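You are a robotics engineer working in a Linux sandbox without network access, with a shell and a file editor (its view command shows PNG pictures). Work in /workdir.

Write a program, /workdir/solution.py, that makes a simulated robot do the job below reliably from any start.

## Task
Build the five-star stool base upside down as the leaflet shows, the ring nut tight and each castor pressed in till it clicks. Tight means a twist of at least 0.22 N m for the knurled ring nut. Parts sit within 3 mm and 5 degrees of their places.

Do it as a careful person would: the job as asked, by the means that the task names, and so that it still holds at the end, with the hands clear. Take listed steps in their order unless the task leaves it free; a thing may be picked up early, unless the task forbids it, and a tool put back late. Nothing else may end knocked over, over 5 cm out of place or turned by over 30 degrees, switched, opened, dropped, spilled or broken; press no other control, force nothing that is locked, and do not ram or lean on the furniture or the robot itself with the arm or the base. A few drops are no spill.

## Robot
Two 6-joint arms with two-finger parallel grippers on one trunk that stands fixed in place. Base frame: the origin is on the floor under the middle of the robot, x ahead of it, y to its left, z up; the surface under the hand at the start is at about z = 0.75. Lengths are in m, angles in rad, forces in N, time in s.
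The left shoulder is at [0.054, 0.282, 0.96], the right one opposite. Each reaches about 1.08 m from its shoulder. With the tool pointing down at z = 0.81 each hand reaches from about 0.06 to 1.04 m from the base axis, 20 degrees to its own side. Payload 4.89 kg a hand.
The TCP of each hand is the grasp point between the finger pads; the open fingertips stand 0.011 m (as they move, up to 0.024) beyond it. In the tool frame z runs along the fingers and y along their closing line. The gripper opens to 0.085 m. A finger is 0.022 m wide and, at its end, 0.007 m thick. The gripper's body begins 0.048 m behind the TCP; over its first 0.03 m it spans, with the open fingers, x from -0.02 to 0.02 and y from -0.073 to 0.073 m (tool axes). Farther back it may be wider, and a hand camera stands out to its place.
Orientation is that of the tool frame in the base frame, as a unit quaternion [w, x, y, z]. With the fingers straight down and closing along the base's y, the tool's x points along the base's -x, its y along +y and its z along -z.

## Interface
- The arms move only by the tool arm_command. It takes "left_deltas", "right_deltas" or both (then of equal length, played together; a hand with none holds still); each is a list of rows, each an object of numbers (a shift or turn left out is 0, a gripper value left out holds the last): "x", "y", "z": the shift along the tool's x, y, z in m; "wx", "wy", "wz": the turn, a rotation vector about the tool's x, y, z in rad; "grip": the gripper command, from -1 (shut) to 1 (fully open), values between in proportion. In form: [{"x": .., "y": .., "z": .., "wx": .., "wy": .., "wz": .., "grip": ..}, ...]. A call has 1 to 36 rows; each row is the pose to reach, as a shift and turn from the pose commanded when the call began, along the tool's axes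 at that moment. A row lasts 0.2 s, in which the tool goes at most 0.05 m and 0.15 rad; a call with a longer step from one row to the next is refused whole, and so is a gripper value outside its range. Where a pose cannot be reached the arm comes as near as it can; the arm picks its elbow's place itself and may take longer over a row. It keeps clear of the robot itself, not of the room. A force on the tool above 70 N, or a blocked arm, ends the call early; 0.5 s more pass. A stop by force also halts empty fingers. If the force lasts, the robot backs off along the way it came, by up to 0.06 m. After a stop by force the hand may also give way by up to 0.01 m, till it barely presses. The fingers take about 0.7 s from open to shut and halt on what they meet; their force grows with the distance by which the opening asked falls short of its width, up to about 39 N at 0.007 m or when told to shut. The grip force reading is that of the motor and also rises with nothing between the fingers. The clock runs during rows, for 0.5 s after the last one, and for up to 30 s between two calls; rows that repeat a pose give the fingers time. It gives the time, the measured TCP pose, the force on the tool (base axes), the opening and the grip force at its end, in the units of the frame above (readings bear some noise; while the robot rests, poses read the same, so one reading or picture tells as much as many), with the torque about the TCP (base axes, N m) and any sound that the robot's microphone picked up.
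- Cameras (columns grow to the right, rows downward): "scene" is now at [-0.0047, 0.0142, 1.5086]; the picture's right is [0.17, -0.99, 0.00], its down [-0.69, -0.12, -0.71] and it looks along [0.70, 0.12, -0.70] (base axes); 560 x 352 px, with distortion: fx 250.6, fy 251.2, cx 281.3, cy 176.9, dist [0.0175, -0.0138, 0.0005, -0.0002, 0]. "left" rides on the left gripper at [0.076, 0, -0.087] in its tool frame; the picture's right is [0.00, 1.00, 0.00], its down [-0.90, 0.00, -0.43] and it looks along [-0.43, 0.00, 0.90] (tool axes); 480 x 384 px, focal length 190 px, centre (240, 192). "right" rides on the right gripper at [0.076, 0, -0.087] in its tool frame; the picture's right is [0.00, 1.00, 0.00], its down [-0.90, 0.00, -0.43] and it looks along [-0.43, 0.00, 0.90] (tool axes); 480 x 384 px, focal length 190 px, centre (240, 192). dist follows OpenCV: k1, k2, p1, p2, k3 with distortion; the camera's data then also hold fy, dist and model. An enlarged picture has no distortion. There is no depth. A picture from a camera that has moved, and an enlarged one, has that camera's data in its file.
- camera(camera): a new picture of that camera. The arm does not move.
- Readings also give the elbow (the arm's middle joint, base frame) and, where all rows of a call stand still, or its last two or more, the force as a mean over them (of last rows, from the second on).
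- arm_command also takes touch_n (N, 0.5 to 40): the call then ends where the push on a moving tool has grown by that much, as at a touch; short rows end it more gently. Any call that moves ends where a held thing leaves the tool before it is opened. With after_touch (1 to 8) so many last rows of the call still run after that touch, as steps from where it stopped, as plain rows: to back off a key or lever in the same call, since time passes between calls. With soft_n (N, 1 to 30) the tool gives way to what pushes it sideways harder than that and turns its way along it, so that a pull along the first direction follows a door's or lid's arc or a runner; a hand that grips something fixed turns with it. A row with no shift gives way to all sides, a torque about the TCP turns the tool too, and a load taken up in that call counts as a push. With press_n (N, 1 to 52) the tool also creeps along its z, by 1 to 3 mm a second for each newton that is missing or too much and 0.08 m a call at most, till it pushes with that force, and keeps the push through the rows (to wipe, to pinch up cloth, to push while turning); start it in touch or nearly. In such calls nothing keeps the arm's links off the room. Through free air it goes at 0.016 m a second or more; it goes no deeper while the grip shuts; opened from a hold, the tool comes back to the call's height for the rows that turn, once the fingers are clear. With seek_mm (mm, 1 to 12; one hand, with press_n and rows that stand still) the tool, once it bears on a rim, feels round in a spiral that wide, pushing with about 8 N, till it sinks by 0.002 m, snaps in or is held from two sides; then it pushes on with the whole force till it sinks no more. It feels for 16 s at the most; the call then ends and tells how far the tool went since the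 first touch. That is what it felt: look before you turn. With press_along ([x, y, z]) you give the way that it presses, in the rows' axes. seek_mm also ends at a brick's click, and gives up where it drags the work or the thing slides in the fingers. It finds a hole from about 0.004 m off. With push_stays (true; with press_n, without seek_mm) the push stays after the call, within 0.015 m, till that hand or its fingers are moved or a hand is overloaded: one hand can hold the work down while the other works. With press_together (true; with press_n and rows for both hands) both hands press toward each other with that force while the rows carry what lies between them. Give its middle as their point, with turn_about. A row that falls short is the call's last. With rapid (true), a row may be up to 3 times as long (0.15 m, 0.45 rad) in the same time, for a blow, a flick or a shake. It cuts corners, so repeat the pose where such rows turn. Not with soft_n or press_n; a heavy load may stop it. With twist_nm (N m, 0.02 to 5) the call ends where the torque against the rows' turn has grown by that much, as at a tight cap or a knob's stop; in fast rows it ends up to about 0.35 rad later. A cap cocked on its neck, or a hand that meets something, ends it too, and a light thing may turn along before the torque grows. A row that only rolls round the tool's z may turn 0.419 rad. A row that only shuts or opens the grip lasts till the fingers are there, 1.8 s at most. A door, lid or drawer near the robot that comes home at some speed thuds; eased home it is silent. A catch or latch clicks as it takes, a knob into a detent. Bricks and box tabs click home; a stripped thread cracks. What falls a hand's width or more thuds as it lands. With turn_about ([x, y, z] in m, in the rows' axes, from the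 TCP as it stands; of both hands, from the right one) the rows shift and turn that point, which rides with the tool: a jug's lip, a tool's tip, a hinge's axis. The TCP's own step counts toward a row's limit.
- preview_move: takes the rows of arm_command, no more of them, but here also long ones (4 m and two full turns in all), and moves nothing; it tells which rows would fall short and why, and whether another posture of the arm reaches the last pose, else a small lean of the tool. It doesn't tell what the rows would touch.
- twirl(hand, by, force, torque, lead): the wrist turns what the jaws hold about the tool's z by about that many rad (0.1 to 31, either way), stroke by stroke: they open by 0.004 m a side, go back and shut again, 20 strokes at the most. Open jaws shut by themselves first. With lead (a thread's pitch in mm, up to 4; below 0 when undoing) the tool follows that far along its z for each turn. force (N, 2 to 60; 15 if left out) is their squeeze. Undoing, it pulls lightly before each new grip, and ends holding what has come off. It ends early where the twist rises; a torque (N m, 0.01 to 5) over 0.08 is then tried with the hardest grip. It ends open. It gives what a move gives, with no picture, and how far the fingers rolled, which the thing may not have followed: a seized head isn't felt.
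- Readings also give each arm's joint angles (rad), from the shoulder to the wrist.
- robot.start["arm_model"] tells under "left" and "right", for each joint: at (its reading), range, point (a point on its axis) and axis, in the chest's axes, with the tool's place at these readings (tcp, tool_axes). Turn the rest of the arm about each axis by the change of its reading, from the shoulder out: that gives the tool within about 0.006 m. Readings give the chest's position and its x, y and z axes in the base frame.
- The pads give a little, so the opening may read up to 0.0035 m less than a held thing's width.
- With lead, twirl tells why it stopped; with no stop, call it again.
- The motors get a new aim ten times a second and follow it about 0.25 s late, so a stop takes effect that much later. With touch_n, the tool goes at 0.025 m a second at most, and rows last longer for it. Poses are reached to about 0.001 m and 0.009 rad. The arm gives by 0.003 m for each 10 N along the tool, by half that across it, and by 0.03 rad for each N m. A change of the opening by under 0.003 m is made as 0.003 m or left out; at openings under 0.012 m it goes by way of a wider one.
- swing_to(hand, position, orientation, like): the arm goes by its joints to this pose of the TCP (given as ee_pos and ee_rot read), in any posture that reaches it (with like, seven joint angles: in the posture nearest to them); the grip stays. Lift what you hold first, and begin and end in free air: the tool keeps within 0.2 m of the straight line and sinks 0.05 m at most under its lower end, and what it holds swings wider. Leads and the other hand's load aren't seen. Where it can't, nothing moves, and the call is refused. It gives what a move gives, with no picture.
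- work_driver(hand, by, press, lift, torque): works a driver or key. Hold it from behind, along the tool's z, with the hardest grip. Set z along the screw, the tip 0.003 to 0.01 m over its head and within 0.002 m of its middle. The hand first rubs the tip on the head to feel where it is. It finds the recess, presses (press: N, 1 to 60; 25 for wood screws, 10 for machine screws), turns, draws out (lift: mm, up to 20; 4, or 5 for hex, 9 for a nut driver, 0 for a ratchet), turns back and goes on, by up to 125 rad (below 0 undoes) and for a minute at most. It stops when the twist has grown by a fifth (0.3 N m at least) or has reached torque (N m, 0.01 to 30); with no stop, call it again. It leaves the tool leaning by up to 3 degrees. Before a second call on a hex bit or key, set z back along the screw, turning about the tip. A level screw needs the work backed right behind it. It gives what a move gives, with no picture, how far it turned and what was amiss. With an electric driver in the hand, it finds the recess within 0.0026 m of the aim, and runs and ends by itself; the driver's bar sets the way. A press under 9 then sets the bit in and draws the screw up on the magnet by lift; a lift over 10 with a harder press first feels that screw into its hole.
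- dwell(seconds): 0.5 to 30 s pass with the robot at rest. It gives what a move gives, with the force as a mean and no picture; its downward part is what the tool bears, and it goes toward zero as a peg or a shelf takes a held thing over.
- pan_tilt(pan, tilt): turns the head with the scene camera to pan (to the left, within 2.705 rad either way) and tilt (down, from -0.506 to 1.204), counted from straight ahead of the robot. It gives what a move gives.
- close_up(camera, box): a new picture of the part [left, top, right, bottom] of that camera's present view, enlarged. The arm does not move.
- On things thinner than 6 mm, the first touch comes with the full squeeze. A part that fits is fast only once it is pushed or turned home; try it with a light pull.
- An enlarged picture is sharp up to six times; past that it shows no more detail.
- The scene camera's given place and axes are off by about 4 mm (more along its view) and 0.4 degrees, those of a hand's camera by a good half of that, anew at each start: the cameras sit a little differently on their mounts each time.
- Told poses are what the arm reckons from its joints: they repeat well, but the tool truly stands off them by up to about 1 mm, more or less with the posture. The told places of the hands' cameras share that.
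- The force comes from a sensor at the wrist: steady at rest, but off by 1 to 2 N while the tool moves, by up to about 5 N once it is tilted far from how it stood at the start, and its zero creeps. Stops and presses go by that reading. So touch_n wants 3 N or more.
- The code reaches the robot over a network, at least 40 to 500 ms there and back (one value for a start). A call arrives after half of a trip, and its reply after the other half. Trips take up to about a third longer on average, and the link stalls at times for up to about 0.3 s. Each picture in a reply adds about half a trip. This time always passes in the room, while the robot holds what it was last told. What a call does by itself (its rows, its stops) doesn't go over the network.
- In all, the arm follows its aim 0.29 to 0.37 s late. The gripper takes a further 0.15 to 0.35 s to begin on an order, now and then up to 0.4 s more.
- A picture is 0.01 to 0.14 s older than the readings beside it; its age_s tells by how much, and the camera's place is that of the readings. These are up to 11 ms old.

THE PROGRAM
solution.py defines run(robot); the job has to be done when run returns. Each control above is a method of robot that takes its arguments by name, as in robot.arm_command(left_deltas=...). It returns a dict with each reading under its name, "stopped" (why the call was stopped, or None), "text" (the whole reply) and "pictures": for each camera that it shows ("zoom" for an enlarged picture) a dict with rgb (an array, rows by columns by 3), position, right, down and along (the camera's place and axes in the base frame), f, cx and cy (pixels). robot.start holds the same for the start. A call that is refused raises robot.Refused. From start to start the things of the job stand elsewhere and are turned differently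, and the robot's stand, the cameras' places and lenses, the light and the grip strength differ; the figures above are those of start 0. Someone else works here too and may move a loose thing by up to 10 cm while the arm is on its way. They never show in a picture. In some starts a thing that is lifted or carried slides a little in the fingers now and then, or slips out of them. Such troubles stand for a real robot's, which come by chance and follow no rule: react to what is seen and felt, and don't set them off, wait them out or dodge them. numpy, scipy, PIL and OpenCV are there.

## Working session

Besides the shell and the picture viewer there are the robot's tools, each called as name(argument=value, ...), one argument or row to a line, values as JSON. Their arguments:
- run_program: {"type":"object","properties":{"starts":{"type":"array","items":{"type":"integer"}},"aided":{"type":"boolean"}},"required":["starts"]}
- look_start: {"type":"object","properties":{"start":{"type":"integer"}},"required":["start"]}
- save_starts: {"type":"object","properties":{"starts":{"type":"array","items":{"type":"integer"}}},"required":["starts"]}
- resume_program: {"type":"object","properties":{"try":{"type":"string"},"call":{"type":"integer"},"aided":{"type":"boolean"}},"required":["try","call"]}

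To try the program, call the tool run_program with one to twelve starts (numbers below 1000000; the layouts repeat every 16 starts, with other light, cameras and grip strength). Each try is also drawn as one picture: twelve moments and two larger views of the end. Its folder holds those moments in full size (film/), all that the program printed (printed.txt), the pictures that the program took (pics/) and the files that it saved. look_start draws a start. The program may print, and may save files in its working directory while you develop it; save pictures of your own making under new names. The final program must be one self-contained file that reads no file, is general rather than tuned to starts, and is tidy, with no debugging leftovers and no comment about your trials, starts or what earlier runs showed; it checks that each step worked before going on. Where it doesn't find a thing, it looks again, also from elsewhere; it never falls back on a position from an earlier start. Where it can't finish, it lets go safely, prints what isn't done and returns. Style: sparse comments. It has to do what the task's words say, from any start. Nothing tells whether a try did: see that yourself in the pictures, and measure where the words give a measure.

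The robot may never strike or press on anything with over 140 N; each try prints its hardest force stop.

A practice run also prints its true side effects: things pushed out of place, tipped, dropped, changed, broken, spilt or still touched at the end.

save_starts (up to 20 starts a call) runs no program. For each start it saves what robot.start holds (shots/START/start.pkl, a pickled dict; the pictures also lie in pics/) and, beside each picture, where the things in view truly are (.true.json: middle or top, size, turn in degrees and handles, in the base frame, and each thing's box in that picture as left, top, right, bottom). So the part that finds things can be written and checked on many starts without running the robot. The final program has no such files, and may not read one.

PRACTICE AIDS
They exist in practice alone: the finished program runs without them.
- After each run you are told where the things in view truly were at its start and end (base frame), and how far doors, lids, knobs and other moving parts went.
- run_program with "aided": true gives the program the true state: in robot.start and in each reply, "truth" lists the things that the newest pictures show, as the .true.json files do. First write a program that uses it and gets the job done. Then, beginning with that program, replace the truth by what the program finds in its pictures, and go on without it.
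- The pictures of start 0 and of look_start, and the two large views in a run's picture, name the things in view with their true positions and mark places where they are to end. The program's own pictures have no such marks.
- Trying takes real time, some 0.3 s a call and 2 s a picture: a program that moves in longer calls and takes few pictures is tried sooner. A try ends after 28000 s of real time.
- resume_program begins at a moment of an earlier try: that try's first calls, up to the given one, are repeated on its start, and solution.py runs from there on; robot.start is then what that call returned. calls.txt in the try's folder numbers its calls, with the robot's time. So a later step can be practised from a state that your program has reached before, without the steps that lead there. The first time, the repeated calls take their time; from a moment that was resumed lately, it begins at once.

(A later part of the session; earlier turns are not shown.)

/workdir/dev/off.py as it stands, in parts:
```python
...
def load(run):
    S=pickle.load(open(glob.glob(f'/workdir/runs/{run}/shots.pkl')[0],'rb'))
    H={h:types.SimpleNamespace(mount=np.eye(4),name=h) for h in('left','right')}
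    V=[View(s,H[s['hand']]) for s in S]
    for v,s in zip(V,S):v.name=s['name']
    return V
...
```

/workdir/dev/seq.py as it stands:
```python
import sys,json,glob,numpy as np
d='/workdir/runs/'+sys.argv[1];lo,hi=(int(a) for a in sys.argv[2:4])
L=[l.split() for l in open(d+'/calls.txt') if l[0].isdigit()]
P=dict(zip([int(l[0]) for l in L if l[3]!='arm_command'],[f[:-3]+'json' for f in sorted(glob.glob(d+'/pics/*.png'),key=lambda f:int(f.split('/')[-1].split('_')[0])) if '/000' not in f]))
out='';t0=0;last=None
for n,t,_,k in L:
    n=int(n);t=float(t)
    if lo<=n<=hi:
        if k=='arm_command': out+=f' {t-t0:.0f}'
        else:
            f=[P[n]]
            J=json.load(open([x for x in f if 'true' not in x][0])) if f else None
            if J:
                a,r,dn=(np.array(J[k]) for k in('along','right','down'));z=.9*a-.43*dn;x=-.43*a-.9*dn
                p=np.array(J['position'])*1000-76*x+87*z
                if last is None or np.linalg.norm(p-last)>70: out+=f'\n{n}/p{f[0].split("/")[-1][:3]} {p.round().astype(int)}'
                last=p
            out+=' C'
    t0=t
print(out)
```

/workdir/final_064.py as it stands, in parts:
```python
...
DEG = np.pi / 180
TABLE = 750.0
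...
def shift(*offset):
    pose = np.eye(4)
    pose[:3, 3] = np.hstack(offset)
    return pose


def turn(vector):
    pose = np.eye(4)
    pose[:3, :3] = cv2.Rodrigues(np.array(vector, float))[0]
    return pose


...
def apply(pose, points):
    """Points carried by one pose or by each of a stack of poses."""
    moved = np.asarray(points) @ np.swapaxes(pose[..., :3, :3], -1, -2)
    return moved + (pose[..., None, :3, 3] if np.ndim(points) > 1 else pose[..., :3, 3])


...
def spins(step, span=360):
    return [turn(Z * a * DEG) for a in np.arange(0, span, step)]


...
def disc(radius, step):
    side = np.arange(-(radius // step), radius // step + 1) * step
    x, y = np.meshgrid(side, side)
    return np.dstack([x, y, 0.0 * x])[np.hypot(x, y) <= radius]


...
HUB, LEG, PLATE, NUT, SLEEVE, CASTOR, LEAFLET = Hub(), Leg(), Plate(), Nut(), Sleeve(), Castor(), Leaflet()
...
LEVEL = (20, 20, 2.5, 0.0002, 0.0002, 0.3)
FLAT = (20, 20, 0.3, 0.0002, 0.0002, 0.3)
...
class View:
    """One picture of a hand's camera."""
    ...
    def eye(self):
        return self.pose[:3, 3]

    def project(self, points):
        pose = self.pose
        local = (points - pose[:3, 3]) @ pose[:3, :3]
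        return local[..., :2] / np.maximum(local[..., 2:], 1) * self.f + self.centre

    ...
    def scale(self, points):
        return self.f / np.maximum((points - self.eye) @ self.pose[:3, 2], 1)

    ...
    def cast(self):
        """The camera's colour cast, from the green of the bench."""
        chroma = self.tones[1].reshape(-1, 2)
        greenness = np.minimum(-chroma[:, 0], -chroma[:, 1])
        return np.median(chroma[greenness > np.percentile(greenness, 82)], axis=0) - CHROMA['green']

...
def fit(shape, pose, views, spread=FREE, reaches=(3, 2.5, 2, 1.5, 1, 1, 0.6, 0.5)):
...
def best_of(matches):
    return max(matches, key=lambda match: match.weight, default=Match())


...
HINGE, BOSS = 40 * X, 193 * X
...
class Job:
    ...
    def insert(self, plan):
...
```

View /workdir/pics/last2.png

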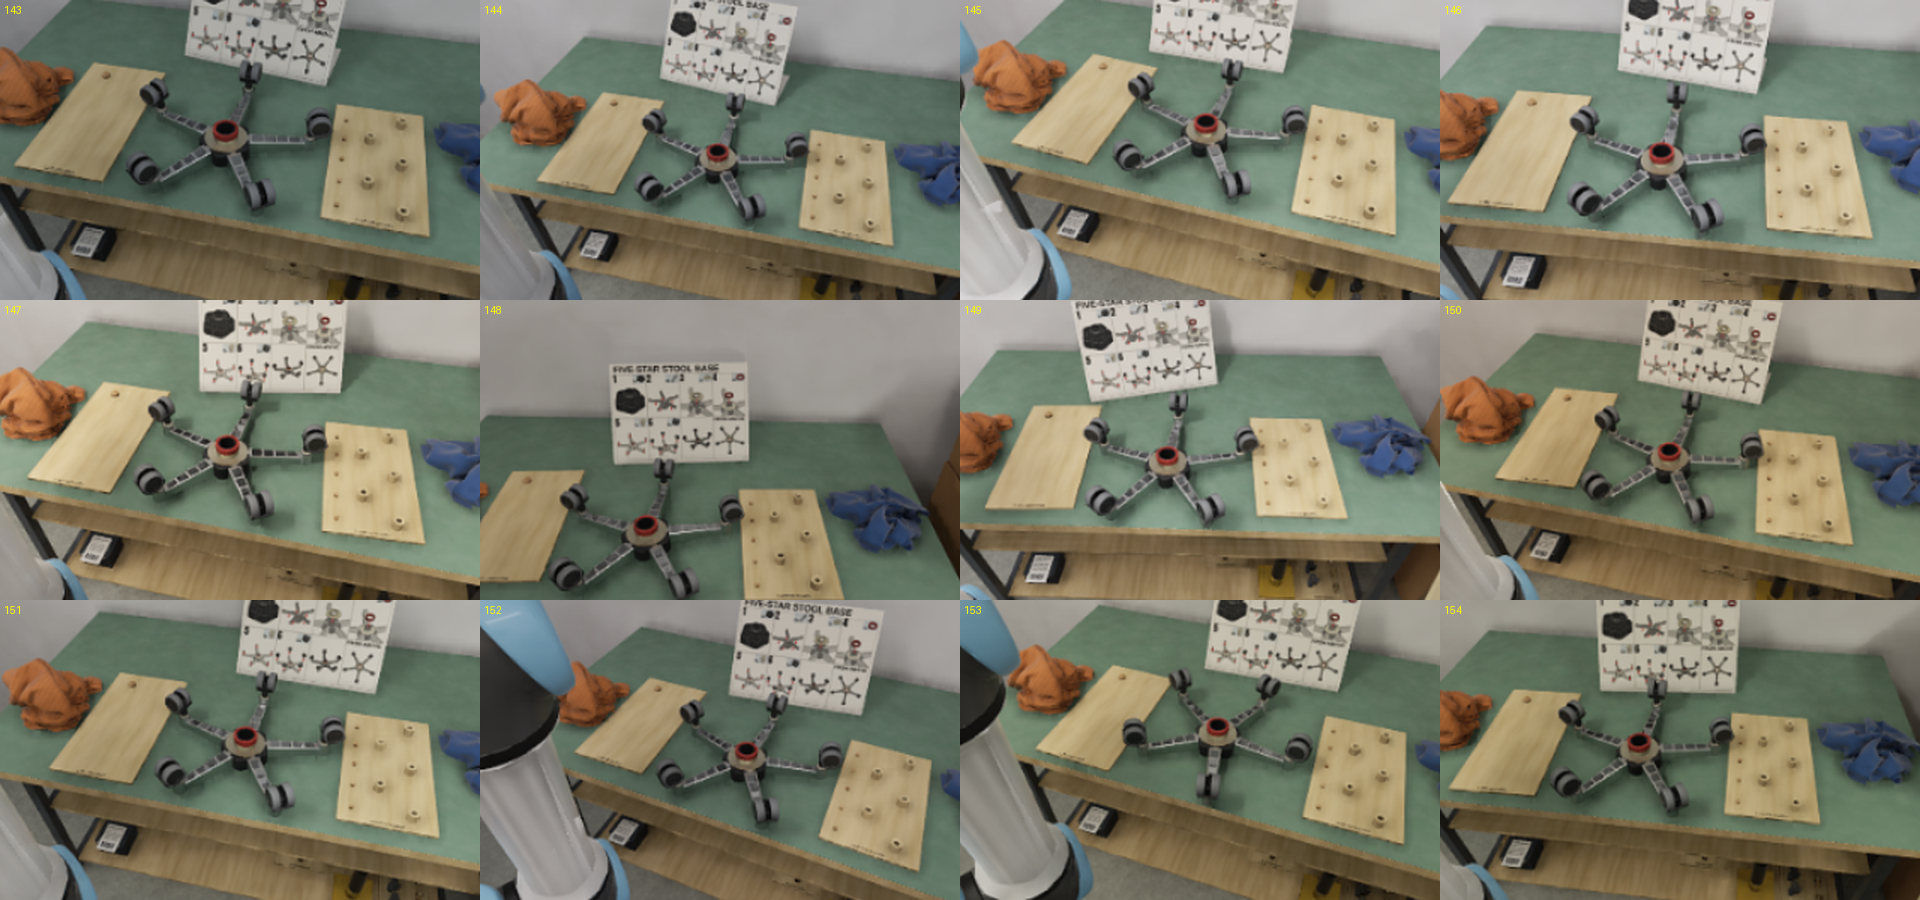

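```bash
cd /workdir; sed -n 420,470p solution.py; grep -n "def look" -A22 solution.py; grep -n "def camera_pose" -A5 solution.py; grep -n "def settle" -A14 solution.py; cat runs/064_start147/pics/$(ls runs/064_start147/pics | grep json | tail -1)
```

```text
        pixels = self.project(points)
        return np.minimum(pixels, self.size - 1 - pixels).min(axis=-1)

    def scale(self, points):
        return self.f / np.maximum((points - self.eye) @ self.pose[:3, 2], 1)

    def merit(self, points, shape):
        """How well a part at these places shows: large, and not cut off."""
        whole = self.inset(points) / self.scale(points) / min(0.85 * shape.radius, 80)
        return self.f / norm(points - self.eye, axis=-1) ** 2 * np.clip(whole, 0, 1) ** 4

    def screened(self, points):
        """Which points lie behind the fingers or another known thing."""
        hidden = np.zeros(len(points), bool)
        rays = unit(self.eye - points)
        for shape, pose in self.screens:
            offset = apply(pose, shape.middle) - points
            along = (offset * rays).sum(axis=1)
            near = (norm(offset - rays * along[:, None], axis=1) < shape.radius) & (along > -shape.radius)
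            if near.any():
                steps = np.maximum(along[near, None] + np.arange(-shape.radius, shape.radius, 3), 2.5)
                probes = points[near, None] + rays[near, None] * steps[..., None]
                hidden[near] |= (shape.distance(pose, probes) < np.minimum(steps / 10 - 0.5, 0.7)).any(axis=1)
        return hidden

    @cached_property
    def gradient(self):
        soft = cv2.GaussianBlur(np.sqrt(self.rgb + 4) * 16, (0, 0), 0.8)
        return cv2.Sobel(soft, -1, 1, 0) / 8, cv2.Sobel(soft, -1, 0, 1) / 8

    @cached_property
    def noise(self):
        return max(2.5, 3.2 * np.percentile(norm(np.dstack(self.gradient), axis=2), 25))

    @cached_property
    def tones(self):
        soft = np.log(cv2.GaussianBlur(self.rgb, (0, 0), 1.0) + 6)
        return soft[..., 1], soft[..., ::2] - soft[..., 1:2]

    def cast(self):
        """The camera's colour cast, from the green of the bench."""
        chroma = self.tones[1].reshape(-1, 2)
        greenness = np.minimum(-chroma[:, 0], -chroma[:, 1])
        return np.median(chroma[greenness > np.percentile(greenness, 82)], axis=0) - CHROMA['green']

    @cached_property
    def colours(self):
        light, chroma = self.tones
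        kind = norm(chroma[..., None, :] - self.hand.cast - np.float32([*CHROMA.values()]), axis=3).argmin(axis=2)
        masks = {name: kind == k for k, name in enumerate(CHROMA)}
        bench = kind < 2
1071:    def look(self, points=None):
1072-        """A picture of the camera's whole field, or enlarged to these points."""
1073-        if points is None:
1074-            picture = self.robot.camera(camera=self.name)['pictures'][self.name]
1075-        else:
1076-            size = np.array(np.shape(self.lens['rgb'])[1::-1])
1077-            local = apply(inv(self.pose @ self.camera @ self.mount), points)
1078-            pixels = np.clip(local[:, :2] / np.maximum(local[:, 2:], 1) * self.lens['f'] + size / 2, 0, size)
1079-            half = size / 2 * max((np.ptp(pixels, axis=0) / size).max(), 0.17)
1080-            centre = np.clip((pixels.min(axis=0) + pixels.max(axis=0)) / 2, half, size - half)
1081-            box = np.clip([centre - half, centre + half], 0, size).ravel().tolist()
1082-            picture = self.robot.close_up(camera=self.name, box=box)['pictures']['zoom']
1083-        view = View(picture, self)
1084-        view.screens = [(Gripper(self.gap), self.pose)]
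1085-        return view
1086-
1087-
1088-# ---------------------------------------------------------------- grips and their choice
1089-
1090-Grip = namedtuple('Grip', 'pose width cost')
1091-Plan = namedtuple('Plan', 'cost hand thing grip opening seat goal')
1092-
1093-
538:def camera_pose(picture):
539-    axes = np.column_stack([picture[k] for k in ('right', 'down', 'along')])
540-    return frame(*Rotation.from_matrix(axes).as_matrix().T, np.array(picture['position']) * 1000)
541-
542-
543-def best_views(views, shape, pose):
676:def settle(shape, match, views, spread=FREE):
677-    """Improves a match by trying tilts, turns and shifts round it, as far as the spread allows."""
678-    free = spread[3] > 0.1
679-    yaws = (0,) if shape.round else (0, -5 / shape.radius, 5 / shape.radius)
680-    tilts = leans(7, 16) if free else leans()
681-    for _ in range(3):
682-        middle = apply(match.pose, shape.middle)
683-        attitudes = [lean @ turn(Z * yaw) @ attitude_of(match.pose) for lean in tilts for yaw in yaws]
684-        depths = (0, -5, 5) if spread is FREE else (0,)
685-        places = np.vstack([middle + disc(10, 0.6 * shape.grain) + unit(middle - views[0].eye) * d for d in depths])
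686-        twins = shape.twins if middle[2] < TABLE + 50 else ()
687-        twin = track(shape, views, [attitude_of(match.pose) @ twin for twin in twins], middle[None], spread, 4)
688-        before, match = match, best_of([match, track(shape, views, attitudes, places, spread, 4)])
689-        if twin.weight > 1.08 * match.weight:
690-            match = twin
{"position": [0.6638, 0.2256, 1.2003], "right": [-0.0019, 1.0, 0.0046], "down": [0.8153, -0.001, 0.579], "along": [0.5791, 0.0048, -0.8152], "f": 694.1, "cx": 55.1, "cy": 462.7, "age_s": 0.026}
```

```bash
cd /workdir; cat > /tmp/meas2.py <<'EOF'
import sys,glob,json,types,io,contextlib
sys.path.insert(0,'/workdir'); sys.path.insert(0,'/tmp')
from final_064 import *
from PIL import Image
with contextlib.redirect_stdout(io.StringIO()):
    from meas import D
from scipy.optimize import least_squares
def yaw(p): return np.arctan2(p[1,0],p[0,0])/DEG
for s,(h,c,L,S,C) in D.items():
    hand=types.SimpleNamespace(mount=np.eye(4),cast=np.zeros(2),load=None)
    fs=sorted(glob.glob(f'/workdir/runs/064_start{s}/pics/*zoom.png'))[-7:]
    V=[View(dict(json.load(open(f[:-3]+'json')),rgb=np.array(Image.open(f).convert('RGB'))),hand) for f in fs]
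    hand.cast=V[0].cast()
    hub=shift(*c,TABLE)@turn(Z*(h-18)*DEG)
    legs=[hub@sp for sp in spins(72)]
    def screens(hub,legs): return [(PLATE,hub@shift(Z*36)),(NUT,hub@shift(Z*52))]+[(SLEEVE,l@shift(193,0,13.8)) for l in legs]+[(CASTOR,l@shift(193,0,18.2)) for l in legs]
    V[1].screens=[(NUT,hub@shift(Z*52))]
    pl=best_of(fit(PLATE,shift(d)@hub@shift(Z*36),[V[1]],FLAT) for d in disc(6,2)).pose
    off=shift(*(pl[:2,3]-c),0); hub=off@hub; legs=[off@l for l in legs]
    V[1].screens=screens(hub,legs)+[(LEG,l) for l in legs]
    ys=[fit(HUB,fit(HUB,hub@turn(Z*d*DEG),[V[1]],FLAT).pose,[V[1]],LEVEL,(3,)*6).pose for d in (-1,0,1)]
    B=[]
    for l in legs:
        v=max(V[2:],key=lambda v:-norm(v.project(apply(l,LEG.middle))-v.size/2)/v.scale(apply(l,LEG.middle)))
        v.screens=screens(hub,legs)+[(HUB,hub)]
        B.append(apply(fit(LEG,l,[v],FLAT).pose,BOSS)[:2])
    B=np.array(B)-hub[:2,3]; T=np.array(S+C,float)-c
    ang=lambda P:np.arctan2(P[:,1],P[:,0])/DEG
    rot=np.mean((ang(T)-ang(B[cdist(T,B).argmin(1)])+180)%360-180)
    hy=np.array([(yaw(p)-(h-18)+36)%72-36 for p in ys])
    a=np.radians(h-18+np.mean(hy)+rot+72*np.arange(5)); u=np.c_[np.cos(a),np.sin(a)]
    e=lambda P,r:[round(float(norm(np.array(c)+r*u-p,axis=1).min()),1) for p in P]
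    print(s,'hub yaw - rounded %.2f (spread %.2f, cam %.2f)'%(np.mean(hy)+rot,np.ptp(hy),rot),'sleeves',e(S,194.7),'castors',e(C,210.4))
EOF
python3 /tmp/meas2.py
```

```text
143 hub yaw - rounded -0.41 (spread 0.01, cam -0.09) sleeves [1.0, 0.9, 0.7, 1.1] castors [0.7, 1.4, 1.1, 1.5, 0.5]
144 hub yaw - rounded 0.10 (spread 0.01, cam 0.26) sleeves [1.5, 0.8, 0.3, 1.2, 1.1] castors [1.3, 0.2, 1.2, 0.8]
145 hub yaw - rounded -0.21 (spread 0.01, cam -0.06) sleeves [0.2, 0.7, 0.4, 1.6] castors [1.0, 1.4, 0.9, 1.4, 1.0]
146 hub yaw - rounded -0.06 (spread 0.01, cam 0.03) sleeves [0.4, 1.4, 0.3] castors [0.6, 1.2, 0.8, 0.8, 0.5]
147 hub yaw - rounded -0.34 (spread 0.03, cam -0.15) sleeves [1.7, 0.4, 2.2, 1.0] castors [0.9, 2.4, 0.5, 0.4, 1.0]
148 hub yaw - rounded 0.32 (spread 0.04, cam 0.03) sleeves [0.9, 1.0, 1.2, 0.7] castors [0.5, 1.5, 0.5, 0.9, 0.7]
149 hub yaw - rounded -0.16 (spread 0.02, cam -0.05) sleeves [0.8, 1.4, 1.1, 0.2] castors [0.2, 1.2, 2.6, 0.6, 0.3]
150 hub yaw - rounded -0.40 (spread 0.02, cam -0.13) sleeves [0.7, 0.6, 0.1, 1.0] castors [0.6, 0.8, 0.5, 0.6, 0.7]
151 hub yaw - rounded -0.09 (spread 0.04, cam -0.11) sleeves [0.9, 0.8, 1.2] castors [0.3, 1.4, 0.8, 0.4, 0.7]
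152 hub yaw - rounded 0.62 (spread 0.01, cam 0.18) sleeves [0.4, 0.8, 1.6, 1.2, 1.0] castors [0.4, 1.4, 1.1, 1.3]
153 hub yaw - rounded -0.08 (spread 0.02, cam -0.01) sleeves [1.3, 0.5, 1.6, 1.3, 0.9] castors [1.0, 1.2, 1.8, 1.3]
154 hub yaw - rounded 0.11 (spread 0.01, cam 0.05) sleeves [1.6, 1.1, 1.6, 1.6, 1.2] castors [1.1, 1.0, 1.2, 1.9]
```

run_program(
  starts=[155,156,157,158,159,160,161,162,163,164,165,166],
)

```text
start 155: the program ran to its end; ended at 1184 s after 647 calls; force stops 0; side effects: none; picture: runs/065_start155/film.png
truly, at the start (base frame, m): slotted hub middle [0.744, 0.207, 0.783], turned 170.0 degrees; aluminium leg middle [0.62, 0.579, 0.777], turned -91.0 degrees; nylon sleeve middle [0.585, -0.029, 0.771], turned 6.0 degrees; aluminium leg middle [0.676, 0.578, 0.777], turned -91.0 degrees; nylon sleeve middle [0.619, -0.145, 0.771], turned -136.0 degrees; aluminium leg middle [0.731, 0.576, 0.777], turned -91.0 degrees; nylon sleeve middle [0.736, -0.071, 0.771], turned 117.0 degrees; aluminium leg middle [0.787, 0.575, 0.777], turned -91.0 degrees; nylon sleeve middle [0.788, -0.054, 0.771], turned 113.0 degrees; aluminium leg middle [0.843, 0.574, 0.777], turned -91.0 degrees; nylon sleeve middle [0.952, 0.014, 0.762], turned -166.0 degrees; retaining plate middle [0.936, 0.617, 0.767], turned -91.0 degrees; push-in castor middle [0.603, -0.237, 0.781], turned 59.0 degrees; push-in castor middle [0.68, -0.112, 0.803], turned -90.0 degrees; push-in castor middle [0.68, -0.185, 0.783], turned 88.0 degrees; push-in castor middle [0.82, -0.112, 0.803], turned -90.0 degrees
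truly, at the end (base frame, m): slotted hub middle [0.732, 0.224, 0.783], turned 157.0 degrees; aluminium leg middle [0.762, 0.112, 0.768], turned -76.0 degrees; aluminium leg middle [0.644, 0.306, 0.768], turned 139.0 degrees; nylon sleeve middle [0.929, 0.212, 0.776], turned -170.0 degrees; aluminium leg middle [0.779, 0.338, 0.768], turned 68.0 degrees; nylon sleeve middle [0.587, 0.355, 0.776], turned 155.0 degrees; aluminium leg middle [0.853, 0.219, 0.768], turned -5.0 degrees; nylon sleeve middle [0.567, 0.127, 0.776], turned 111.0 degrees; aluminium leg middle [0.632, 0.166, 0.768], turned -149.0 degrees; retaining plate middle [0.734, 0.228, 0.794], turned -118.0 degrees; push-in castor middle [0.553, 0.119, 0.81], turned -149.0 degrees; push-in castor middle [0.814, 0.423, 0.81], turned 68.0 degrees; push-in castor middle [0.574, 0.365, 0.81], turned 139.0 degrees; push-in castor middle [0.783, 0.023, 0.81], turned -76.0 degrees; push-in castor middle [0.944, 0.211, 0.81], turned -5.0 degrees; knurled ring nut middle [0.734, 0.228, 0.809], turned 151.0 degrees
Trying again: a retaining plate slipped out of the fingers.
Trying again: a castor slipped out of the fingers.
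The base is built.

start 156: the program ran to its end; ended at 1261 s after 625 calls; force stops 0; side effects: none; picture: runs/065_start156/film.png
truly, at the start (base frame, m): slotted hub middle [0.79, 0.138, 0.783], turned -25.0 degrees; aluminium leg middle [0.608, 0.475, 0.777], turned -90.0 degrees; nylon sleeve middle [0.607, -0.183, 0.771], turned -74.0 degrees; aluminium leg middle [0.664, 0.475, 0.777], turned -90.0 degrees; nylon sleeve middle [0.773, -0.073, 0.76], turned 157.0 degrees; aluminium leg middle [0.72, 0.476, 0.777], turned -90.0 degrees; nylon sleeve middle [0.567, -0.106, 0.762], turned -33.0 degrees; aluminium leg middle [0.776, 0.476, 0.777], turned -90.0 degrees; nylon sleeve middle [0.988, -0.115, 0.762], turned -104.0 degrees; aluminium leg middle [0.832, 0.476, 0.777], turned -90.0 degrees; nylon sleeve middle [0.836, -0.118, 0.771], turned 50.0 degrees; retaining plate middle [0.922, 0.522, 0.767], turned -90.0 degrees; push-in castor middle [0.565, -0.301, 0.782], turned -22.0 degrees; push-in castor middle [0.751, -0.213, 0.783], turned -169.0 degrees; push-in castor middle [0.754, -0.307, 0.783], turned 12.0 degrees; push-in castor middle [0.82, -0.213, 0.803], turned -90.0 degrees
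truly, at the end (base frame, m): slotted hub middle [0.723, 0.13, 0.783], turned -58.0 degrees; aluminium leg middle [0.629, 0.205, 0.768], turned 140.0 degrees; aluminium leg middle [0.765, 0.239, 0.768], turned 68.0 degrees; nylon sleeve middle [0.793, 0.309, 0.776], turned 113.0 degrees; aluminium leg middle [0.749, 0.013, 0.768], turned -75.0 degrees; aluminium leg middle [0.839, 0.12, 0.768], turned -4.0 degrees; nylon sleeve middle [0.555, 0.025, 0.776], turned -85.0 degrees; aluminium leg middle [0.619, 0.066, 0.768], turned -148.0 degrees; nylon sleeve middle [0.768, -0.06, 0.776], turned 51.0 degrees; retaining plate middle [0.72, 0.128, 0.794], turned -124.0 degrees; push-in castor middle [0.559, 0.264, 0.81], turned 140.0 degrees; push-in castor middle [0.541, 0.017, 0.81], turned -148.0 degrees; push-in castor middle [0.799, 0.324, 0.81], turned 68.0 degrees; push-in castor middle [0.772, -0.075, 0.81], turned -76.0 degrees; push-in castor middle [0.93, 0.114, 0.81], turned -4.0 degrees; knurled ring nut middle [0.72, 0.128, 0.809], turned -130.0 degrees
The base is built.

start 157: the program ran to its end; ended at 1188 s after 599 calls; force stops 0; side effects: none; picture: runs/065_start157/film.png
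truly, at the start (base frame, m): slotted hub middle [0.73, 0.259, 0.783], turned -146.0 degrees; aluminium leg middle [0.625, 0.561, 0.777], turned -90.0 degrees; nylon sleeve middle [0.552, -0.095, 0.76], turned 55.0 degrees; aluminium leg middle [0.681, 0.561, 0.777], turned -90.0 degrees; nylon sleeve middle [0.662, 0.012, 0.76], turned 148.0 degrees; aluminium leg middle [0.737, 0.562, 0.777], turned -90.0 degrees; nylon sleeve middle [0.615, -0.073, 0.771], turned 90.0 degrees; aluminium leg middle [0.793, 0.562, 0.777], turned -90.0 degrees; nylon sleeve middle [0.786, -0.045, 0.771], turned 60.0 degrees; aluminium leg middle [0.849, 0.562, 0.777], turned -90.0 degrees; nylon sleeve middle [0.944, 0.013, 0.762], turned -159.0 degrees; retaining plate middle [0.94, 0.608, 0.767], turned -90.0 degrees; push-in castor middle [0.562, -0.197, 0.78], turned 170.0 degrees; push-in castor middle [0.681, -0.14, 0.789], turned 71.0 degrees; push-in castor middle [0.664, -0.264, 0.774], turned 127.0 degrees; push-in castor middle [0.801, -0.151, 0.783], turned 159.0 degrees
truly, at the end (base frame, m): slotted hub middle [0.74, 0.22, 0.783], turned -129.0 degrees; aluminium leg middle [0.769, 0.108, 0.768], turned -74.0 degrees; aluminium leg middle [0.644, 0.297, 0.768], turned 141.0 degrees; nylon sleeve middle [0.574, 0.116, 0.776], turned 108.0 degrees; aluminium leg middle [0.779, 0.334, 0.768], turned 70.0 degrees; nylon sleeve middle [0.806, 0.405, 0.776], turned 131.0 degrees; aluminium leg middle [0.856, 0.218, 0.768], turned -2.0 degrees; nylon sleeve middle [0.585, 0.344, 0.776], turned 81.0 degrees; aluminium leg middle [0.638, 0.157, 0.768], turned -147.0 degrees; nylon sleeve middle [0.931, 0.215, 0.776], turned -153.0 degrees; retaining plate middle [0.736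, 0.223, 0.794], turned -125.0 degrees; push-in castor middle [0.947, 0.214, 0.81], turned -2.0 degrees; push-in castor middle [0.561, 0.107, 0.81], turned -146.0 degrees; push-in castor middle [0.572, 0.354, 0.81], turned 141.0 degrees; push-in castor middle [0.811, 0.42, 0.81], turned 70.0 degrees; push-in castor middle [0.794, 0.02, 0.81], turned -74.0 degrees
The base is built.

start 158: the program ran to its end; ended at 1042 s after 570 calls; force stops 0; side effects: none; picture: runs/065_start158/film.png
truly, at the start (base frame, m): slotted hub middle [0.835, 0.383, 0.783], turned 99.0 degrees; aluminium leg middle [0.611, 0.681, 0.777], turned -91.0 degrees; nylon sleeve middle [0.777, 0.021, 0.771], turned 62.0 degrees; aluminium leg middle [0.667, 0.68, 0.777], turned -91.0 degrees; nylon sleeve middle [0.705, 0.035, 0.771], turned 23.0 degrees; aluminium leg middle [0.723, 0.679, 0.777], turned -91.0 degrees; nylon sleeve middle [0.763, 0.082, 0.771], turned 11.0 degrees; aluminium leg middle [0.779, 0.678, 0.777], turned -91.0 degrees; nylon sleeve middle [0.865, 0.192, 0.762], turned -33.0 degrees; aluminium leg middle [0.835, 0.677, 0.777], turned -91.0 degrees; nylon sleeve middle [0.821, 0.123, 0.762], turned 151.0 degrees; retaining plate middle [0.927, 0.721, 0.767], turned -91.0 degrees; push-in castor middle [0.613, -0.108, 0.783], turned 27.0 degrees; push-in castor middle [0.615, -0.017, 0.783], turned 30.0 degrees; push-in castor middle [0.75, -0.085, 0.803], turned -90.0 degrees; push-in castor middle [0.852, -0.025, 0.783], turned -81.0 degrees
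truly, at the end (base frame, m): slotted hub middle [0.727, 0.329, 0.783], turned 87.0 degrees; aluminium leg middle [0.638, 0.404, 0.768], turned 141.0 degrees; nylon sleeve middle [0.579, 0.451, 0.776], turned 117.0 degrees; aluminium leg middle [0.773, 0.441, 0.768], turned 69.0 degrees; nylon sleeve middle [0.783, 0.141, 0.776], turned 16.0 degrees; aluminium leg middle [0.631, 0.264, 0.768], turned -147.0 degrees; nylon sleeve middle [0.568, 0.223, 0.776], turned 13.0 degrees; aluminium leg middle [0.851, 0.324, 0.768], turned -3.0 degrees; nylon sleeve middle [0.926, 0.32, 0.776], turned -23.0 degrees; aluminium leg middle [0.763, 0.214, 0.768], turned -75.0 degrees; nylon sleeve middle [0.8, 0.511, 0.776], turned -170.0 degrees; retaining plate middle [0.731, 0.329, 0.794], turned -123.0 degrees; push-in castor middle [0.787, 0.126, 0.81], turned -74.0 degrees; push-in castor middle [0.567, 0.461, 0.81], turned 142.0 degrees; push-in castor middle [0.806, 0.526, 0.81], turned 69.0 degrees; push-in castor middle [0.942, 0.321, 0.81], turned 4.0 degrees
The base is built.

start 159: the program ran to its end; ended at 1323 s after 585 calls; force stops 0; side effects: none; picture: runs/065_start159/film.png
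truly, at the start (base frame, m): slotted hub middle [0.746, 0.217, 0.783], turned -163.0 degrees; aluminium leg middle [0.607, 0.574, 0.777], turned -90.0 degrees; nylon sleeve middle [0.646, 0.022, 0.759], turned 180.0 degrees; aluminium leg middle [0.663, 0.574, 0.777], turned -90.0 degrees; nylon sleeve middle [0.621, -0.122, 0.771], turned -1.0 degrees; aluminium leg middle [0.719, 0.574, 0.777], turned -90.0 degrees; nylon sleeve middle [0.595, -0.032, 0.771], turned -178.0 degrees; aluminium leg middle [0.775, 0.574, 0.777], turned -90.0 degrees; nylon sleeve middle [0.865, 0.067, 0.762], turned -16.0 degrees; aluminium leg middle [0.831, 0.574, 0.777], turned -90.0 degrees; nylon sleeve middle [0.907, 0.013, 0.762], turned -147.0 degrees; retaining plate middle [0.922, 0.62, 0.767], turned -90.0 degrees; push-in castor middle [0.57, -0.202, 0.783], turned -135.0 degrees; push-in castor middle [0.716, -0.1, 0.783], turned 150.0 degrees; push-in castor middle [0.74, -0.199, 0.783], turned 55.0 degrees; push-in castor middle [0.876, -0.139, 0.783], turned -147.0 degrees
truly, at the end (base frame, m): slotted hub middle [0.732, 0.229, 0.783], turned -129.0 degrees; aluminium leg middle [0.636, 0.306, 0.768], turned 141.0 degrees; nylon sleeve middle [0.782, 0.043, 0.776], turned 144.0 degrees; aluminium leg middle [0.771, 0.344, 0.768], turned 69.0 degrees; aluminium leg middle [0.848, 0.226, 0.768], turned -3.0 degrees; nylon sleeve middle [0.924, 0.223, 0.776], turned -153.0 degrees; aluminium leg middle [0.761, 0.117, 0.768], turned -74.0 degrees; nylon sleeve middle [0.799, 0.415, 0.776], turned 8.0 degrees; aluminium leg middle [0.629, 0.166, 0.768], turned -146.0 degrees; nylon sleeve middle [0.566, 0.125, 0.776], turned -144.0 degrees; retaining plate middle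 [0.73, 0.231, 0.794], turned -123.0 degrees; push-in castor middle [0.553, 0.116, 0.81], turned -145.0 degrees; push-in castor middle [0.804, 0.429, 0.81], turned 69.0 degrees; push-in castor middle [0.786, 0.029, 0.81], turned -74.0 degrees; push-in castor middle [0.564, 0.363, 0.81], turned 142.0 degrees; push-in castor middle [0.94, 0.222, 0.81], turned -4.0 degrees
The base is built.

start 160: the program ran to its end; ended at 1227 s after 587 calls; force stops 0; side effects: none; picture: runs/065_start160/film.png
truly, at the start (base frame, m): slotted hub middle [0.823, 0.167, 0.783], turned -49.0 degrees; aluminium leg middle [0.607, 0.525, 0.777], turned -90.0 degrees; nylon sleeve middle [0.58, -0.252, 0.771], turned -141.0 degrees; aluminium leg middle [0.663, 0.525, 0.777], turned -90.0 degrees; nylon sleeve middle [0.763, -0.091, 0.771], turned -55.0 degrees; aluminium leg middle [0.719, 0.525, 0.777], turned -90.0 degrees; nylon sleeve middle [0.715, -0.09, 0.771], turned -56.0 degrees; aluminium leg middle [0.775, 0.525, 0.777], turned -90.0 degrees; nylon sleeve middle [0.796, -0.011, 0.762], turned 110.0 degrees; aluminium leg middle [0.831, 0.525, 0.777], turned -90.0 degrees; nylon sleeve middle [0.897, -0.112, 0.771], turned -69.0 degrees; retaining plate middle [0.922, 0.57, 0.767], turned -90.0 degrees; push-in castor middle [0.591, -0.164, 0.785], turned 168.0 degrees; push-in castor middle [0.668, -0.158, 0.803], turned -91.0 degrees; push-in castor middle [0.82, -0.256, 0.783], turned -62.0 degrees; push-in castor middle [1.004, -0.111, 0.774], turned 104.0 degrees
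truly, at the end (base frame, m): slotted hub middle [0.724, 0.185, 0.783], turned -57.0 degrees; aluminium leg middle [0.628, 0.257, 0.768], turned 141.0 degrees; aluminium leg middle [0.763, 0.295, 0.768], turned 69.0 degrees; nylon sleeve middle [0.569, 0.305, 0.776], turned -36.0 degrees; aluminium leg middle [0.751, 0.067, 0.768], turned -75.0 degrees; nylon sleeve middle [0.557, 0.076, 0.776], turned -57.0 degrees; aluminium leg middle [0.84, 0.177, 0.768], turned -3.0 degrees; nylon sleeve middle [0.79, 0.365, 0.776], turned 132.0 degrees; aluminium leg middle [0.621, 0.118, 0.768], turned -147.0 degrees; nylon sleeve middle [0.771, -0.006, 0.776], turned -57.0 degrees; retaining plate middle [0.72, 0.184, 0.794], turned -123.0 degrees; push-in castor middle [0.795, 0.38, 0.81], turned 70.0 degrees; push-in castor middle [0.544, 0.068, 0.81], turned -146.0 degrees; push-in castor middle [0.931, 0.172, 0.81], turned -3.0 degrees; push-in castor middle [0.556, 0.314, 0.81], turned 142.0 degrees; push-in castor middle [0.775, -0.021, 0.81], turned -76.0 degrees
The base is built.

start 161: the program ran to its end; ended at 1241 s after 643 calls; force stops 0; side effects: none; picture: runs/065_start161/film.png
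truly, at the start (base frame, m): slotted hub middle [0.809, 0.273, 0.783], turned -174.0 degrees; aluminium leg middle [0.626, 0.58, 0.777], turned -93.0 degrees; nylon sleeve middle [0.565, -0.012, 0.762], turned 71.0 degrees; aluminium leg middle [0.682, 0.577, 0.777], turned -93.0 degrees; nylon sleeve middle [0.778, -0.046, 0.771], turned 5.0 degrees; aluminium leg middle [0.738, 0.574, 0.777], turned -93.0 degrees; nylon sleeve middle [0.655, -0.113, 0.771], turned -121.0 degrees; aluminium leg middle [0.794, 0.57, 0.777], turned -93.0 degrees; nylon sleeve middle [0.986, -0.011, 0.762], turned 156.0 degrees; aluminium leg middle [0.849, 0.567, 0.777], turned -93.0 degrees; nylon sleeve middle [0.849, -0.034, 0.771], turned -93.0 degrees; retaining plate middle [0.943, 0.607, 0.767], turned -93.0 degrees; push-in castor middle [0.616, -0.193, 0.783], turned 24.0 degrees; push-in castor middle [0.591, -0.107, 0.783], turned -160.0 degrees; push-in castor middle [0.77, -0.205, 0.784], turned -29.0 degrees; push-in castor middle [0.82, -0.113, 0.803], turned -90.0 degrees
truly, at the end (base frame, m): slotted hub middle [0.736, 0.224, 0.783], turned 159.0 degrees; aluminium leg middle [0.646, 0.303, 0.768], turned 141.0 degrees; nylon sleeve middle [0.575, 0.122, 0.776], turned 76.0 degrees; aluminium leg middle [0.781, 0.34, 0.768], turned 69.0 degrees; nylon sleeve middle [0.808, 0.411, 0.776], turned 46.0 degrees; aluminium leg middle [0.769, 0.112, 0.768], turned -75.0 degrees; nylon sleeve middle [0.587, 0.351, 0.776], turned -83.0 degrees; aluminium leg middle [0.856, 0.221, 0.768], turned -3.0 degrees; nylon sleeve middle [0.789, 0.04, 0.776], turned 145.0 degrees; aluminium leg middle [0.638, 0.164, 0.768], turned -147.0 degrees; nylon sleeve middle [0.932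, 0.217, 0.776], turned -79.0 degrees; retaining plate middle [0.737, 0.228, 0.794], turned -132.0 degrees; push-in castor middle [0.561, 0.114, 0.81], turned -147.0 degrees; push-in castor middle [0.575, 0.361, 0.81], turned 141.0 degrees; push-in castor middle [0.813, 0.425, 0.81], turned 73.0 degrees; push-in castor middle [0.793, 0.024, 0.81], turned -75.0 degrees
Trying again: a castor shifted in the fingers.
The base is built.

start 162: the program ran to its end; ended at 926 s after 558 calls; force stops 0; side effects: none; picture: runs/065_start162/film.png
truly, at the start (base frame, m): slotted hub middle [0.727, 0.112, 0.783], turned -71.0 degrees; aluminium leg middle [0.607, 0.475, 0.777], turned -90.0 degrees; nylon sleeve middle [0.77, -0.122, 0.771], turned -25.0 degrees; aluminium leg middle [0.663, 0.475, 0.777], turned -90.0 degrees; nylon sleeve middle [0.608, -0.181, 0.771], turned 158.0 degrees; aluminium leg middle [0.719, 0.475, 0.777], turned -90.0 degrees; nylon sleeve middle [0.738, -0.186, 0.771], turned 117.0 degrees; aluminium leg middle [0.775, 0.475, 0.777], turned -90.0 degrees; nylon sleeve middle [0.982, -0.141, 0.762], turned 117.0 degrees; aluminium leg middle [0.831, 0.475, 0.777], turned -90.0 degrees; nylon sleeve middle [0.805, -0.021, 0.762], turned -22.0 degrees; retaining plate middle [0.922, 0.52, 0.767], turned -90.0 degrees; push-in castor middle [0.628, -0.287, 0.783], turned -25.0 degrees; push-in castor middle [0.636, -0.112, 0.783], turned 69.0 degrees; push-in castor middle [0.718, -0.267, 0.784], turned 172.0 degrees; push-in castor middle [0.82, -0.213, 0.803], turned -90.0 degrees
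truly, at the end (base frame, m): slotted hub middle [0.721, 0.132, 0.783], turned -52.0 degrees; aluminium leg middle [0.617, 0.195, 0.768], turned 148.0 degrees; nylon sleeve middle [0.789, -0.051, 0.776], turned -17.0 degrees; aluminium leg middle [0.748, 0.245, 0.768], turned 76.0 degrees; nylon sleeve middle [0.553, 0.235, 0.776], turned -177.0 degrees; aluminium leg middle [0.625, 0.055, 0.768], turned -140.0 degrees; nylon sleeve middle [0.803, 0.103, 0.762], turned -13.0 degrees; aluminium leg middle [0.761, 0.018, 0.768], turned -68.0 degrees; nylon sleeve middle [0.567, 0.006, 0.776], turned 131.0 degrees; aluminium leg middle [0.836, 0.136, 0.768], turned 4.0 degrees; nylon sleeve middle [0.766, 0.318, 0.776], turned -5.0 degrees; retaining plate middle [0.716, 0.13, 0.794], turned -112.0 degrees; push-in castor middle [0.628, -0.287, 0.783], turned -25.0 degrees; push-in castor middle [0.636, -0.112, 0.783], turned 69.0 degrees; push-in castor middle [0.718, -0.267, 0.784], turned 172.0 degrees; push-in castor middle [0.82, -0.213, 0.803], turned -90.0 degrees
Trying again: a sleeve slipped out of the fingers.
Trying again: the fingers missed a sleeve.
Trying again: no way to take a sleeve.
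Trying again: no way to take a sleeve.
Trying again: no way to take a sleeve.
Trying again: no way to take a sleeve.
Trying again: no way to take a sleeve.
Trying again: no way to take a sleeve.
Trying again: no way to take a sleeve.
Trying again: no way to take a sleeve.
Not done: fitting 1 x sleeve, fitting 5 x castor

start 163: the program ran to its end; ended at 1469 s after 632 calls; force stops 0; side effects: none; picture: runs/065_start163/film.png
truly, at the start (base frame, m): slotted hub middle [0.78, 0.237, 0.783], turned -13.0 degrees; aluminium leg middle [0.607, 0.574, 0.777], turned -90.0 degrees; nylon sleeve middle [0.683, -0.083, 0.772], turned 76.0 degrees; aluminium leg middle [0.663, 0.574, 0.777], turned -90.0 degrees; nylon sleeve middle [0.755, -0.104, 0.771], turned 113.0 degrees; aluminium leg middle [0.719, 0.574, 0.777], turned -90.0 degrees; nylon sleeve middle [0.683, -0.129, 0.771], turned -125.0 degrees; aluminium leg middle [0.775, 0.574, 0.777], turned -90.0 degrees; nylon sleeve middle [0.797, -0.049, 0.771], turned -14.0 degrees; aluminium leg middle [0.831, 0.574, 0.777], turned -90.0 degrees; nylon sleeve middle [0.918, -0.07, 0.771], turned 61.0 degrees; retaining plate middle [0.922, 0.62, 0.767], turned -90.0 degrees; push-in castor middle [0.599, -0.202, 0.783], turned 0.0 degrees; push-in castor middle [0.618, -0.112, 0.783], turned 12.0 degrees; push-in castor middle [0.702, -0.189, 0.783], turned 85.0 degrees; push-in castor middle [0.847, -0.108, 0.783], turned 69.0 degrees
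truly, at the end (base frame, m): slotted hub middle [0.728, 0.234, 0.783], turned 14.0 degrees; aluminium leg middle [0.637, 0.305, 0.768], turned 141.0 degrees; nylon sleeve middle [0.924, 0.219, 0.776], turned 42.0 degrees; aluminium leg middle [0.772, 0.341, 0.768], turned 69.0 degrees; nylon sleeve middle [0.8, 0.412, 0.776], turned 148.0 degrees; aluminium leg middle [0.76, 0.115, 0.768], turned -75.0 degrees; nylon sleeve middle [0.565, 0.126, 0.776], turned -109.0 degrees; aluminium leg middle [0.848, 0.223, 0.768], turned -4.0 degrees; nylon sleeve middle [0.578, 0.353, 0.776], turned 21.0 degrees; aluminium leg middle [0.629, 0.167, 0.768], turned -147.0 degrees; nylon sleeve middle [0.779, 0.041, 0.776], turned 61.0 degrees; retaining plate middle [0.729, 0.23, 0.794], turned -117.0 degrees; push-in castor middle [0.783, 0.026, 0.81], turned -75.0 degrees; push-in castor middle [0.565, 0.362, 0.81], turned 146.0 degrees; push-in castor middle [0.552, 0.118, 0.81], turned -148.0 degrees; push-in castor middle [0.806, 0.426, 0.81], turned 69.0 degrees
Trying again: the fingers missed a sleeve.
The base is built.

start 164: the program ran to its end; ended at 1292 s after 615 calls; force stops 0; side effects: none; picture: runs/065_start164/film.png
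truly, at the start (base frame, m): slotted hub middle [0.722, 0.17, 0.783], turned 45.0 degrees; aluminium leg middle [0.631, 0.547, 0.777], turned -87.0 degrees; nylon sleeve middle [0.647, -0.109, 0.771], turned -91.0 degrees; aluminium leg middle [0.687, 0.55, 0.777], turned -87.0 degrees; nylon sleeve middle [0.736, -0.064, 0.771], turned -96.0 degrees; aluminium leg middle [0.743, 0.553, 0.777], turned -87.0 degrees; nylon sleeve middle [0.728, 0.01, 0.759], turned -175.0 degrees; aluminium leg middle [0.799, 0.557, 0.777], turned -87.0 degrees; nylon sleeve middle [0.976, -0.074, 0.762], turned 18.0 degrees; aluminium leg middle [0.855, 0.56, 0.777], turned -87.0 degrees; nylon sleeve middle [0.841, -0.027, 0.771], turned 49.0 degrees; retaining plate middle [0.943, 0.611, 0.767], turned -87.0 degrees; push-in castor middle [0.595, -0.209, 0.783], turned -14.0 degrees; push-in castor middle [0.713, -0.13, 0.785], turned 36.0 degrees; push-in castor middle [0.795, -0.203, 0.783], turned -1.0 degrees; push-in castor middle [0.866, -0.117, 0.785], turned 175.0 degrees
truly, at the end (base frame, m): slotted hub middle [0.727, 0.221, 0.783], turned 15.0 degrees; aluminium leg middle [0.759, 0.101, 0.768], turned -75.0 degrees; aluminium leg middle [0.636, 0.293, 0.768], turned 140.0 degrees; nylon sleeve middle [0.8, 0.398, 0.776], turned -49.0 degrees; aluminium leg middle [0.772, 0.328, 0.768], turned 69.0 degrees; nylon sleeve middle [0.564, 0.112, 0.776], turned 114.0 degrees; aluminium leg middle [0.848, 0.21, 0.768], turned -3.0 degrees; nylon sleeve middle [0.778, 0.028, 0.776], turned 15.0 degrees; aluminium leg middle [0.628, 0.153, 0.768], turned -147.0 degrees; nylon sleeve middle [0.578, 0.341, 0.776], turned 66.0 degrees; retaining plate middle [0.728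, 0.217, 0.794], turned -118.0 degrees; push-in castor middle [0.782, 0.013, 0.81], turned -74.0 degrees; push-in castor middle [0.551, 0.104, 0.81], turned -147.0 degrees; push-in castor middle [0.939, 0.205, 0.81], turned -2.0 degrees; push-in castor middle [0.806, 0.413, 0.81], turned 68.0 degrees; push-in castor middle [0.566, 0.351, 0.81], turned 140.0 degrees
The base is built.

start 165: the program ran to its end; ended at 1183 s after 588 calls; force stops 0; side effects: none; picture: runs/065_start165/film.png
truly, at the start (base frame, m): slotted hub middle [0.797, 0.175, 0.783], turned -60.0 degrees; aluminium leg middle [0.62, 0.446, 0.777], turned -88.0 degrees; nylon sleeve middle [0.762, -0.221, 0.771], turned -83.0 degrees; aluminium leg middle [0.676, 0.448, 0.777], turned -88.0 degrees; nylon sleeve middle [0.71, -0.11, 0.771], turned 2.0 degrees; aluminium leg middle [0.732, 0.451, 0.777], turned -88.0 degrees; nylon sleeve middle [0.746, -0.137, 0.771], turned -90.0 degrees; aluminium leg middle [0.788, 0.453, 0.777], turned -88.0 degrees; nylon sleeve middle [0.842, 0.013, 0.762], turned -88.0 degrees; aluminium leg middle [0.844, 0.456, 0.777], turned -88.0 degrees; nylon sleeve middle [0.848, -0.116, 0.771], turned -81.0 degrees; retaining plate middle [0.933, 0.505, 0.767], turned -88.0 degrees; push-in castor middle [0.654, -0.222, 0.783], turned -131.0 degrees; push-in castor middle [0.595, -0.185, 0.783], turned -41.0 degrees; push-in castor middle [0.661, -0.349, 0.777], turned -130.0 degrees; push-in castor middle [0.82, -0.213, 0.803], turned -90.0 degrees
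truly, at the end (base frame, m): slotted hub middle [0.716, 0.121, 0.783], turned -58.0 degrees; aluminium leg middle [0.741, 0.003, 0.768], turned -76.0 degrees; aluminium leg middle [0.621, 0.195, 0.768], turned 140.0 degrees; nylon sleeve middle [0.787, 0.3, 0.776], turned 24.0 degrees; aluminium leg middle [0.758, 0.23, 0.768], turned 68.0 degrees; nylon sleeve middle [0.908, 0.105, 0.776], turned -79.0 degrees; aluminium leg middle [0.611, 0.055, 0.768], turned -148.0 degrees; nylon sleeve middle [0.563, 0.244, 0.776], turned -84.0 degrees; aluminium leg middle [0.832, 0.11, 0.768], turned -4.0 degrees; nylon sleeve middle [0.76, -0.07, 0.776], turned -78.0 degrees; retaining plate middle [0.713, 0.118, 0.794], turned -124.0 degrees; push-in castor middle [0.551, 0.254, 0.81], turned 140.0 degrees; push-in castor middle [0.792, 0.314, 0.81], turned 68.0 degrees; push-in castor middle [0.923, 0.104, 0.81], turned -4.0 degrees; push-in castor middle [0.764, -0.086, 0.81], turned -75.0 degrees; push-in castor middle [0.534, 0.006, 0.81], turned -147.0 degrees
The base is built.

start 166: the program ran to its end; ended at 1197 s after 626 calls; force stops 0; side effects: none; picture: runs/065_start166/film.png
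truly, at the start (base frame, m): slotted hub middle [0.774, 0.265, 0.783], turned 127.0 degrees; aluminium leg middle [0.627, 0.544, 0.777], turned -86.0 degrees; nylon sleeve middle [0.629, -0.051, 0.771], turned -111.0 degrees; aluminium leg middle [0.683, 0.548, 0.777], turned -86.0 degrees; nylon sleeve middle [0.594, -0.137, 0.771], turned -3.0 degrees; aluminium leg middle [0.739, 0.552, 0.777], turned -86.0 degrees; nylon sleeve middle [0.758, -0.118, 0.771], turned 51.0 degrees; aluminium leg middle [0.795, 0.556, 0.777], turned -86.0 degrees; nylon sleeve middle [0.983, -0.009, 0.762], turned 146.0 degrees; aluminium leg middle [0.851, 0.559, 0.777], turned -86.0 degrees; nylon sleeve middle [0.951, -0.109, 0.759], turned -151.0 degrees; retaining plate middle [0.938, 0.611, 0.767], turned -86.0 degrees; push-in castor middle [0.607, -0.198, 0.803], turned -86.0 degrees; push-in castor middle [0.672, -0.121, 0.803], turned -86.0 degrees; push-in castor middle [0.738, -0.199, 0.783], turned 33.0 degrees; push-in castor middle [0.812, -0.111, 0.803], turned -86.0 degrees
truly, at the end (base frame, m): slotted hub middle [0.719, 0.218, 0.783], turned 86.0 degrees; aluminium leg middle [0.752, 0.102, 0.768], turned -76.0 degrees; nylon sleeve middle [0.797, 0.399, 0.776], turned -71.0 degrees; aluminium leg middle [0.633, 0.295, 0.768], turned 139.0 degrees; nylon sleeve middle [0.918, 0.203, 0.776], turned 25.0 degrees; aluminium leg middle [0.769, 0.328, 0.768], turned 68.0 degrees; nylon sleeve middle [0.575, 0.344, 0.776], turned 80.0 degrees; aluminium leg middle [0.842, 0.209, 0.768], turned -4.0 degrees; nylon sleeve middle [0.557, 0.115, 0.776], turned 137.0 degrees; aluminium leg middle [0.621, 0.155, 0.768], turned -148.0 degrees; nylon sleeve middle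 [0.771, 0.029, 0.776], turned -67.0 degrees; retaining plate middle [0.722, 0.218, 0.794], turned -124.0 degrees; push-in castor middle [0.544, 0.106, 0.81], turned -148.0 degrees; push-in castor middle [0.774, 0.013, 0.81], turned -76.0 degrees; push-in castor middle [0.933, 0.202, 0.81], turned -4.0 degrees; push-in castor middle [0.803, 0.413, 0.81], turned 67.0 degrees
Trying again: a castor slipped out of the fingers.
The base is built.
```

```bash
cd /workdir; mkdir -p keep; cp -r runs/065_start162 keep/; cp -r runs/065_start163 keep/; python3 dev/seq.py 065_start162 285 400 | cut -c1-400 | tail -70
```

```text
 2 2 2
288/p330 [769 317 839] C 1 C 1 1 1 1 1 C 4
298/p340 [ 608 -183  853] C 1 3 1 2 4
304/p346 [556 234 839] C 1 C 1 1 1 1 1 1 1 C 4
316/p359 [ 734 -186  855] C 1 3 1 2 3 1 1 4
325/p368 [ 737  132 1128] C 3
327/p371 [ 797  320 1143] C C C C C 4 4
334/p378 [ 796 -181 1142] C C C C C C 4 4 4
343/p387 [ 767 -120  856] C 1 3 2 1 1 4 4 4 3
353/p398 [ 736  131 1127] C 4
355/p400 [ 631  421 1213] C C C C C 4 4
362/p407 [ 632 -201 1213] C C C C C C 3 4 4
371/p417 [ 778 -182  855] C 1 3 2 2 3
377/p423 [790 -49 840] C 1 C 1 1 2 1 1 C 4
387/p433 [ 973 -140  845] C 1 3 1 2 4
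393/p439 [561   7 839] C 1 C 1 1 1 1 1
```

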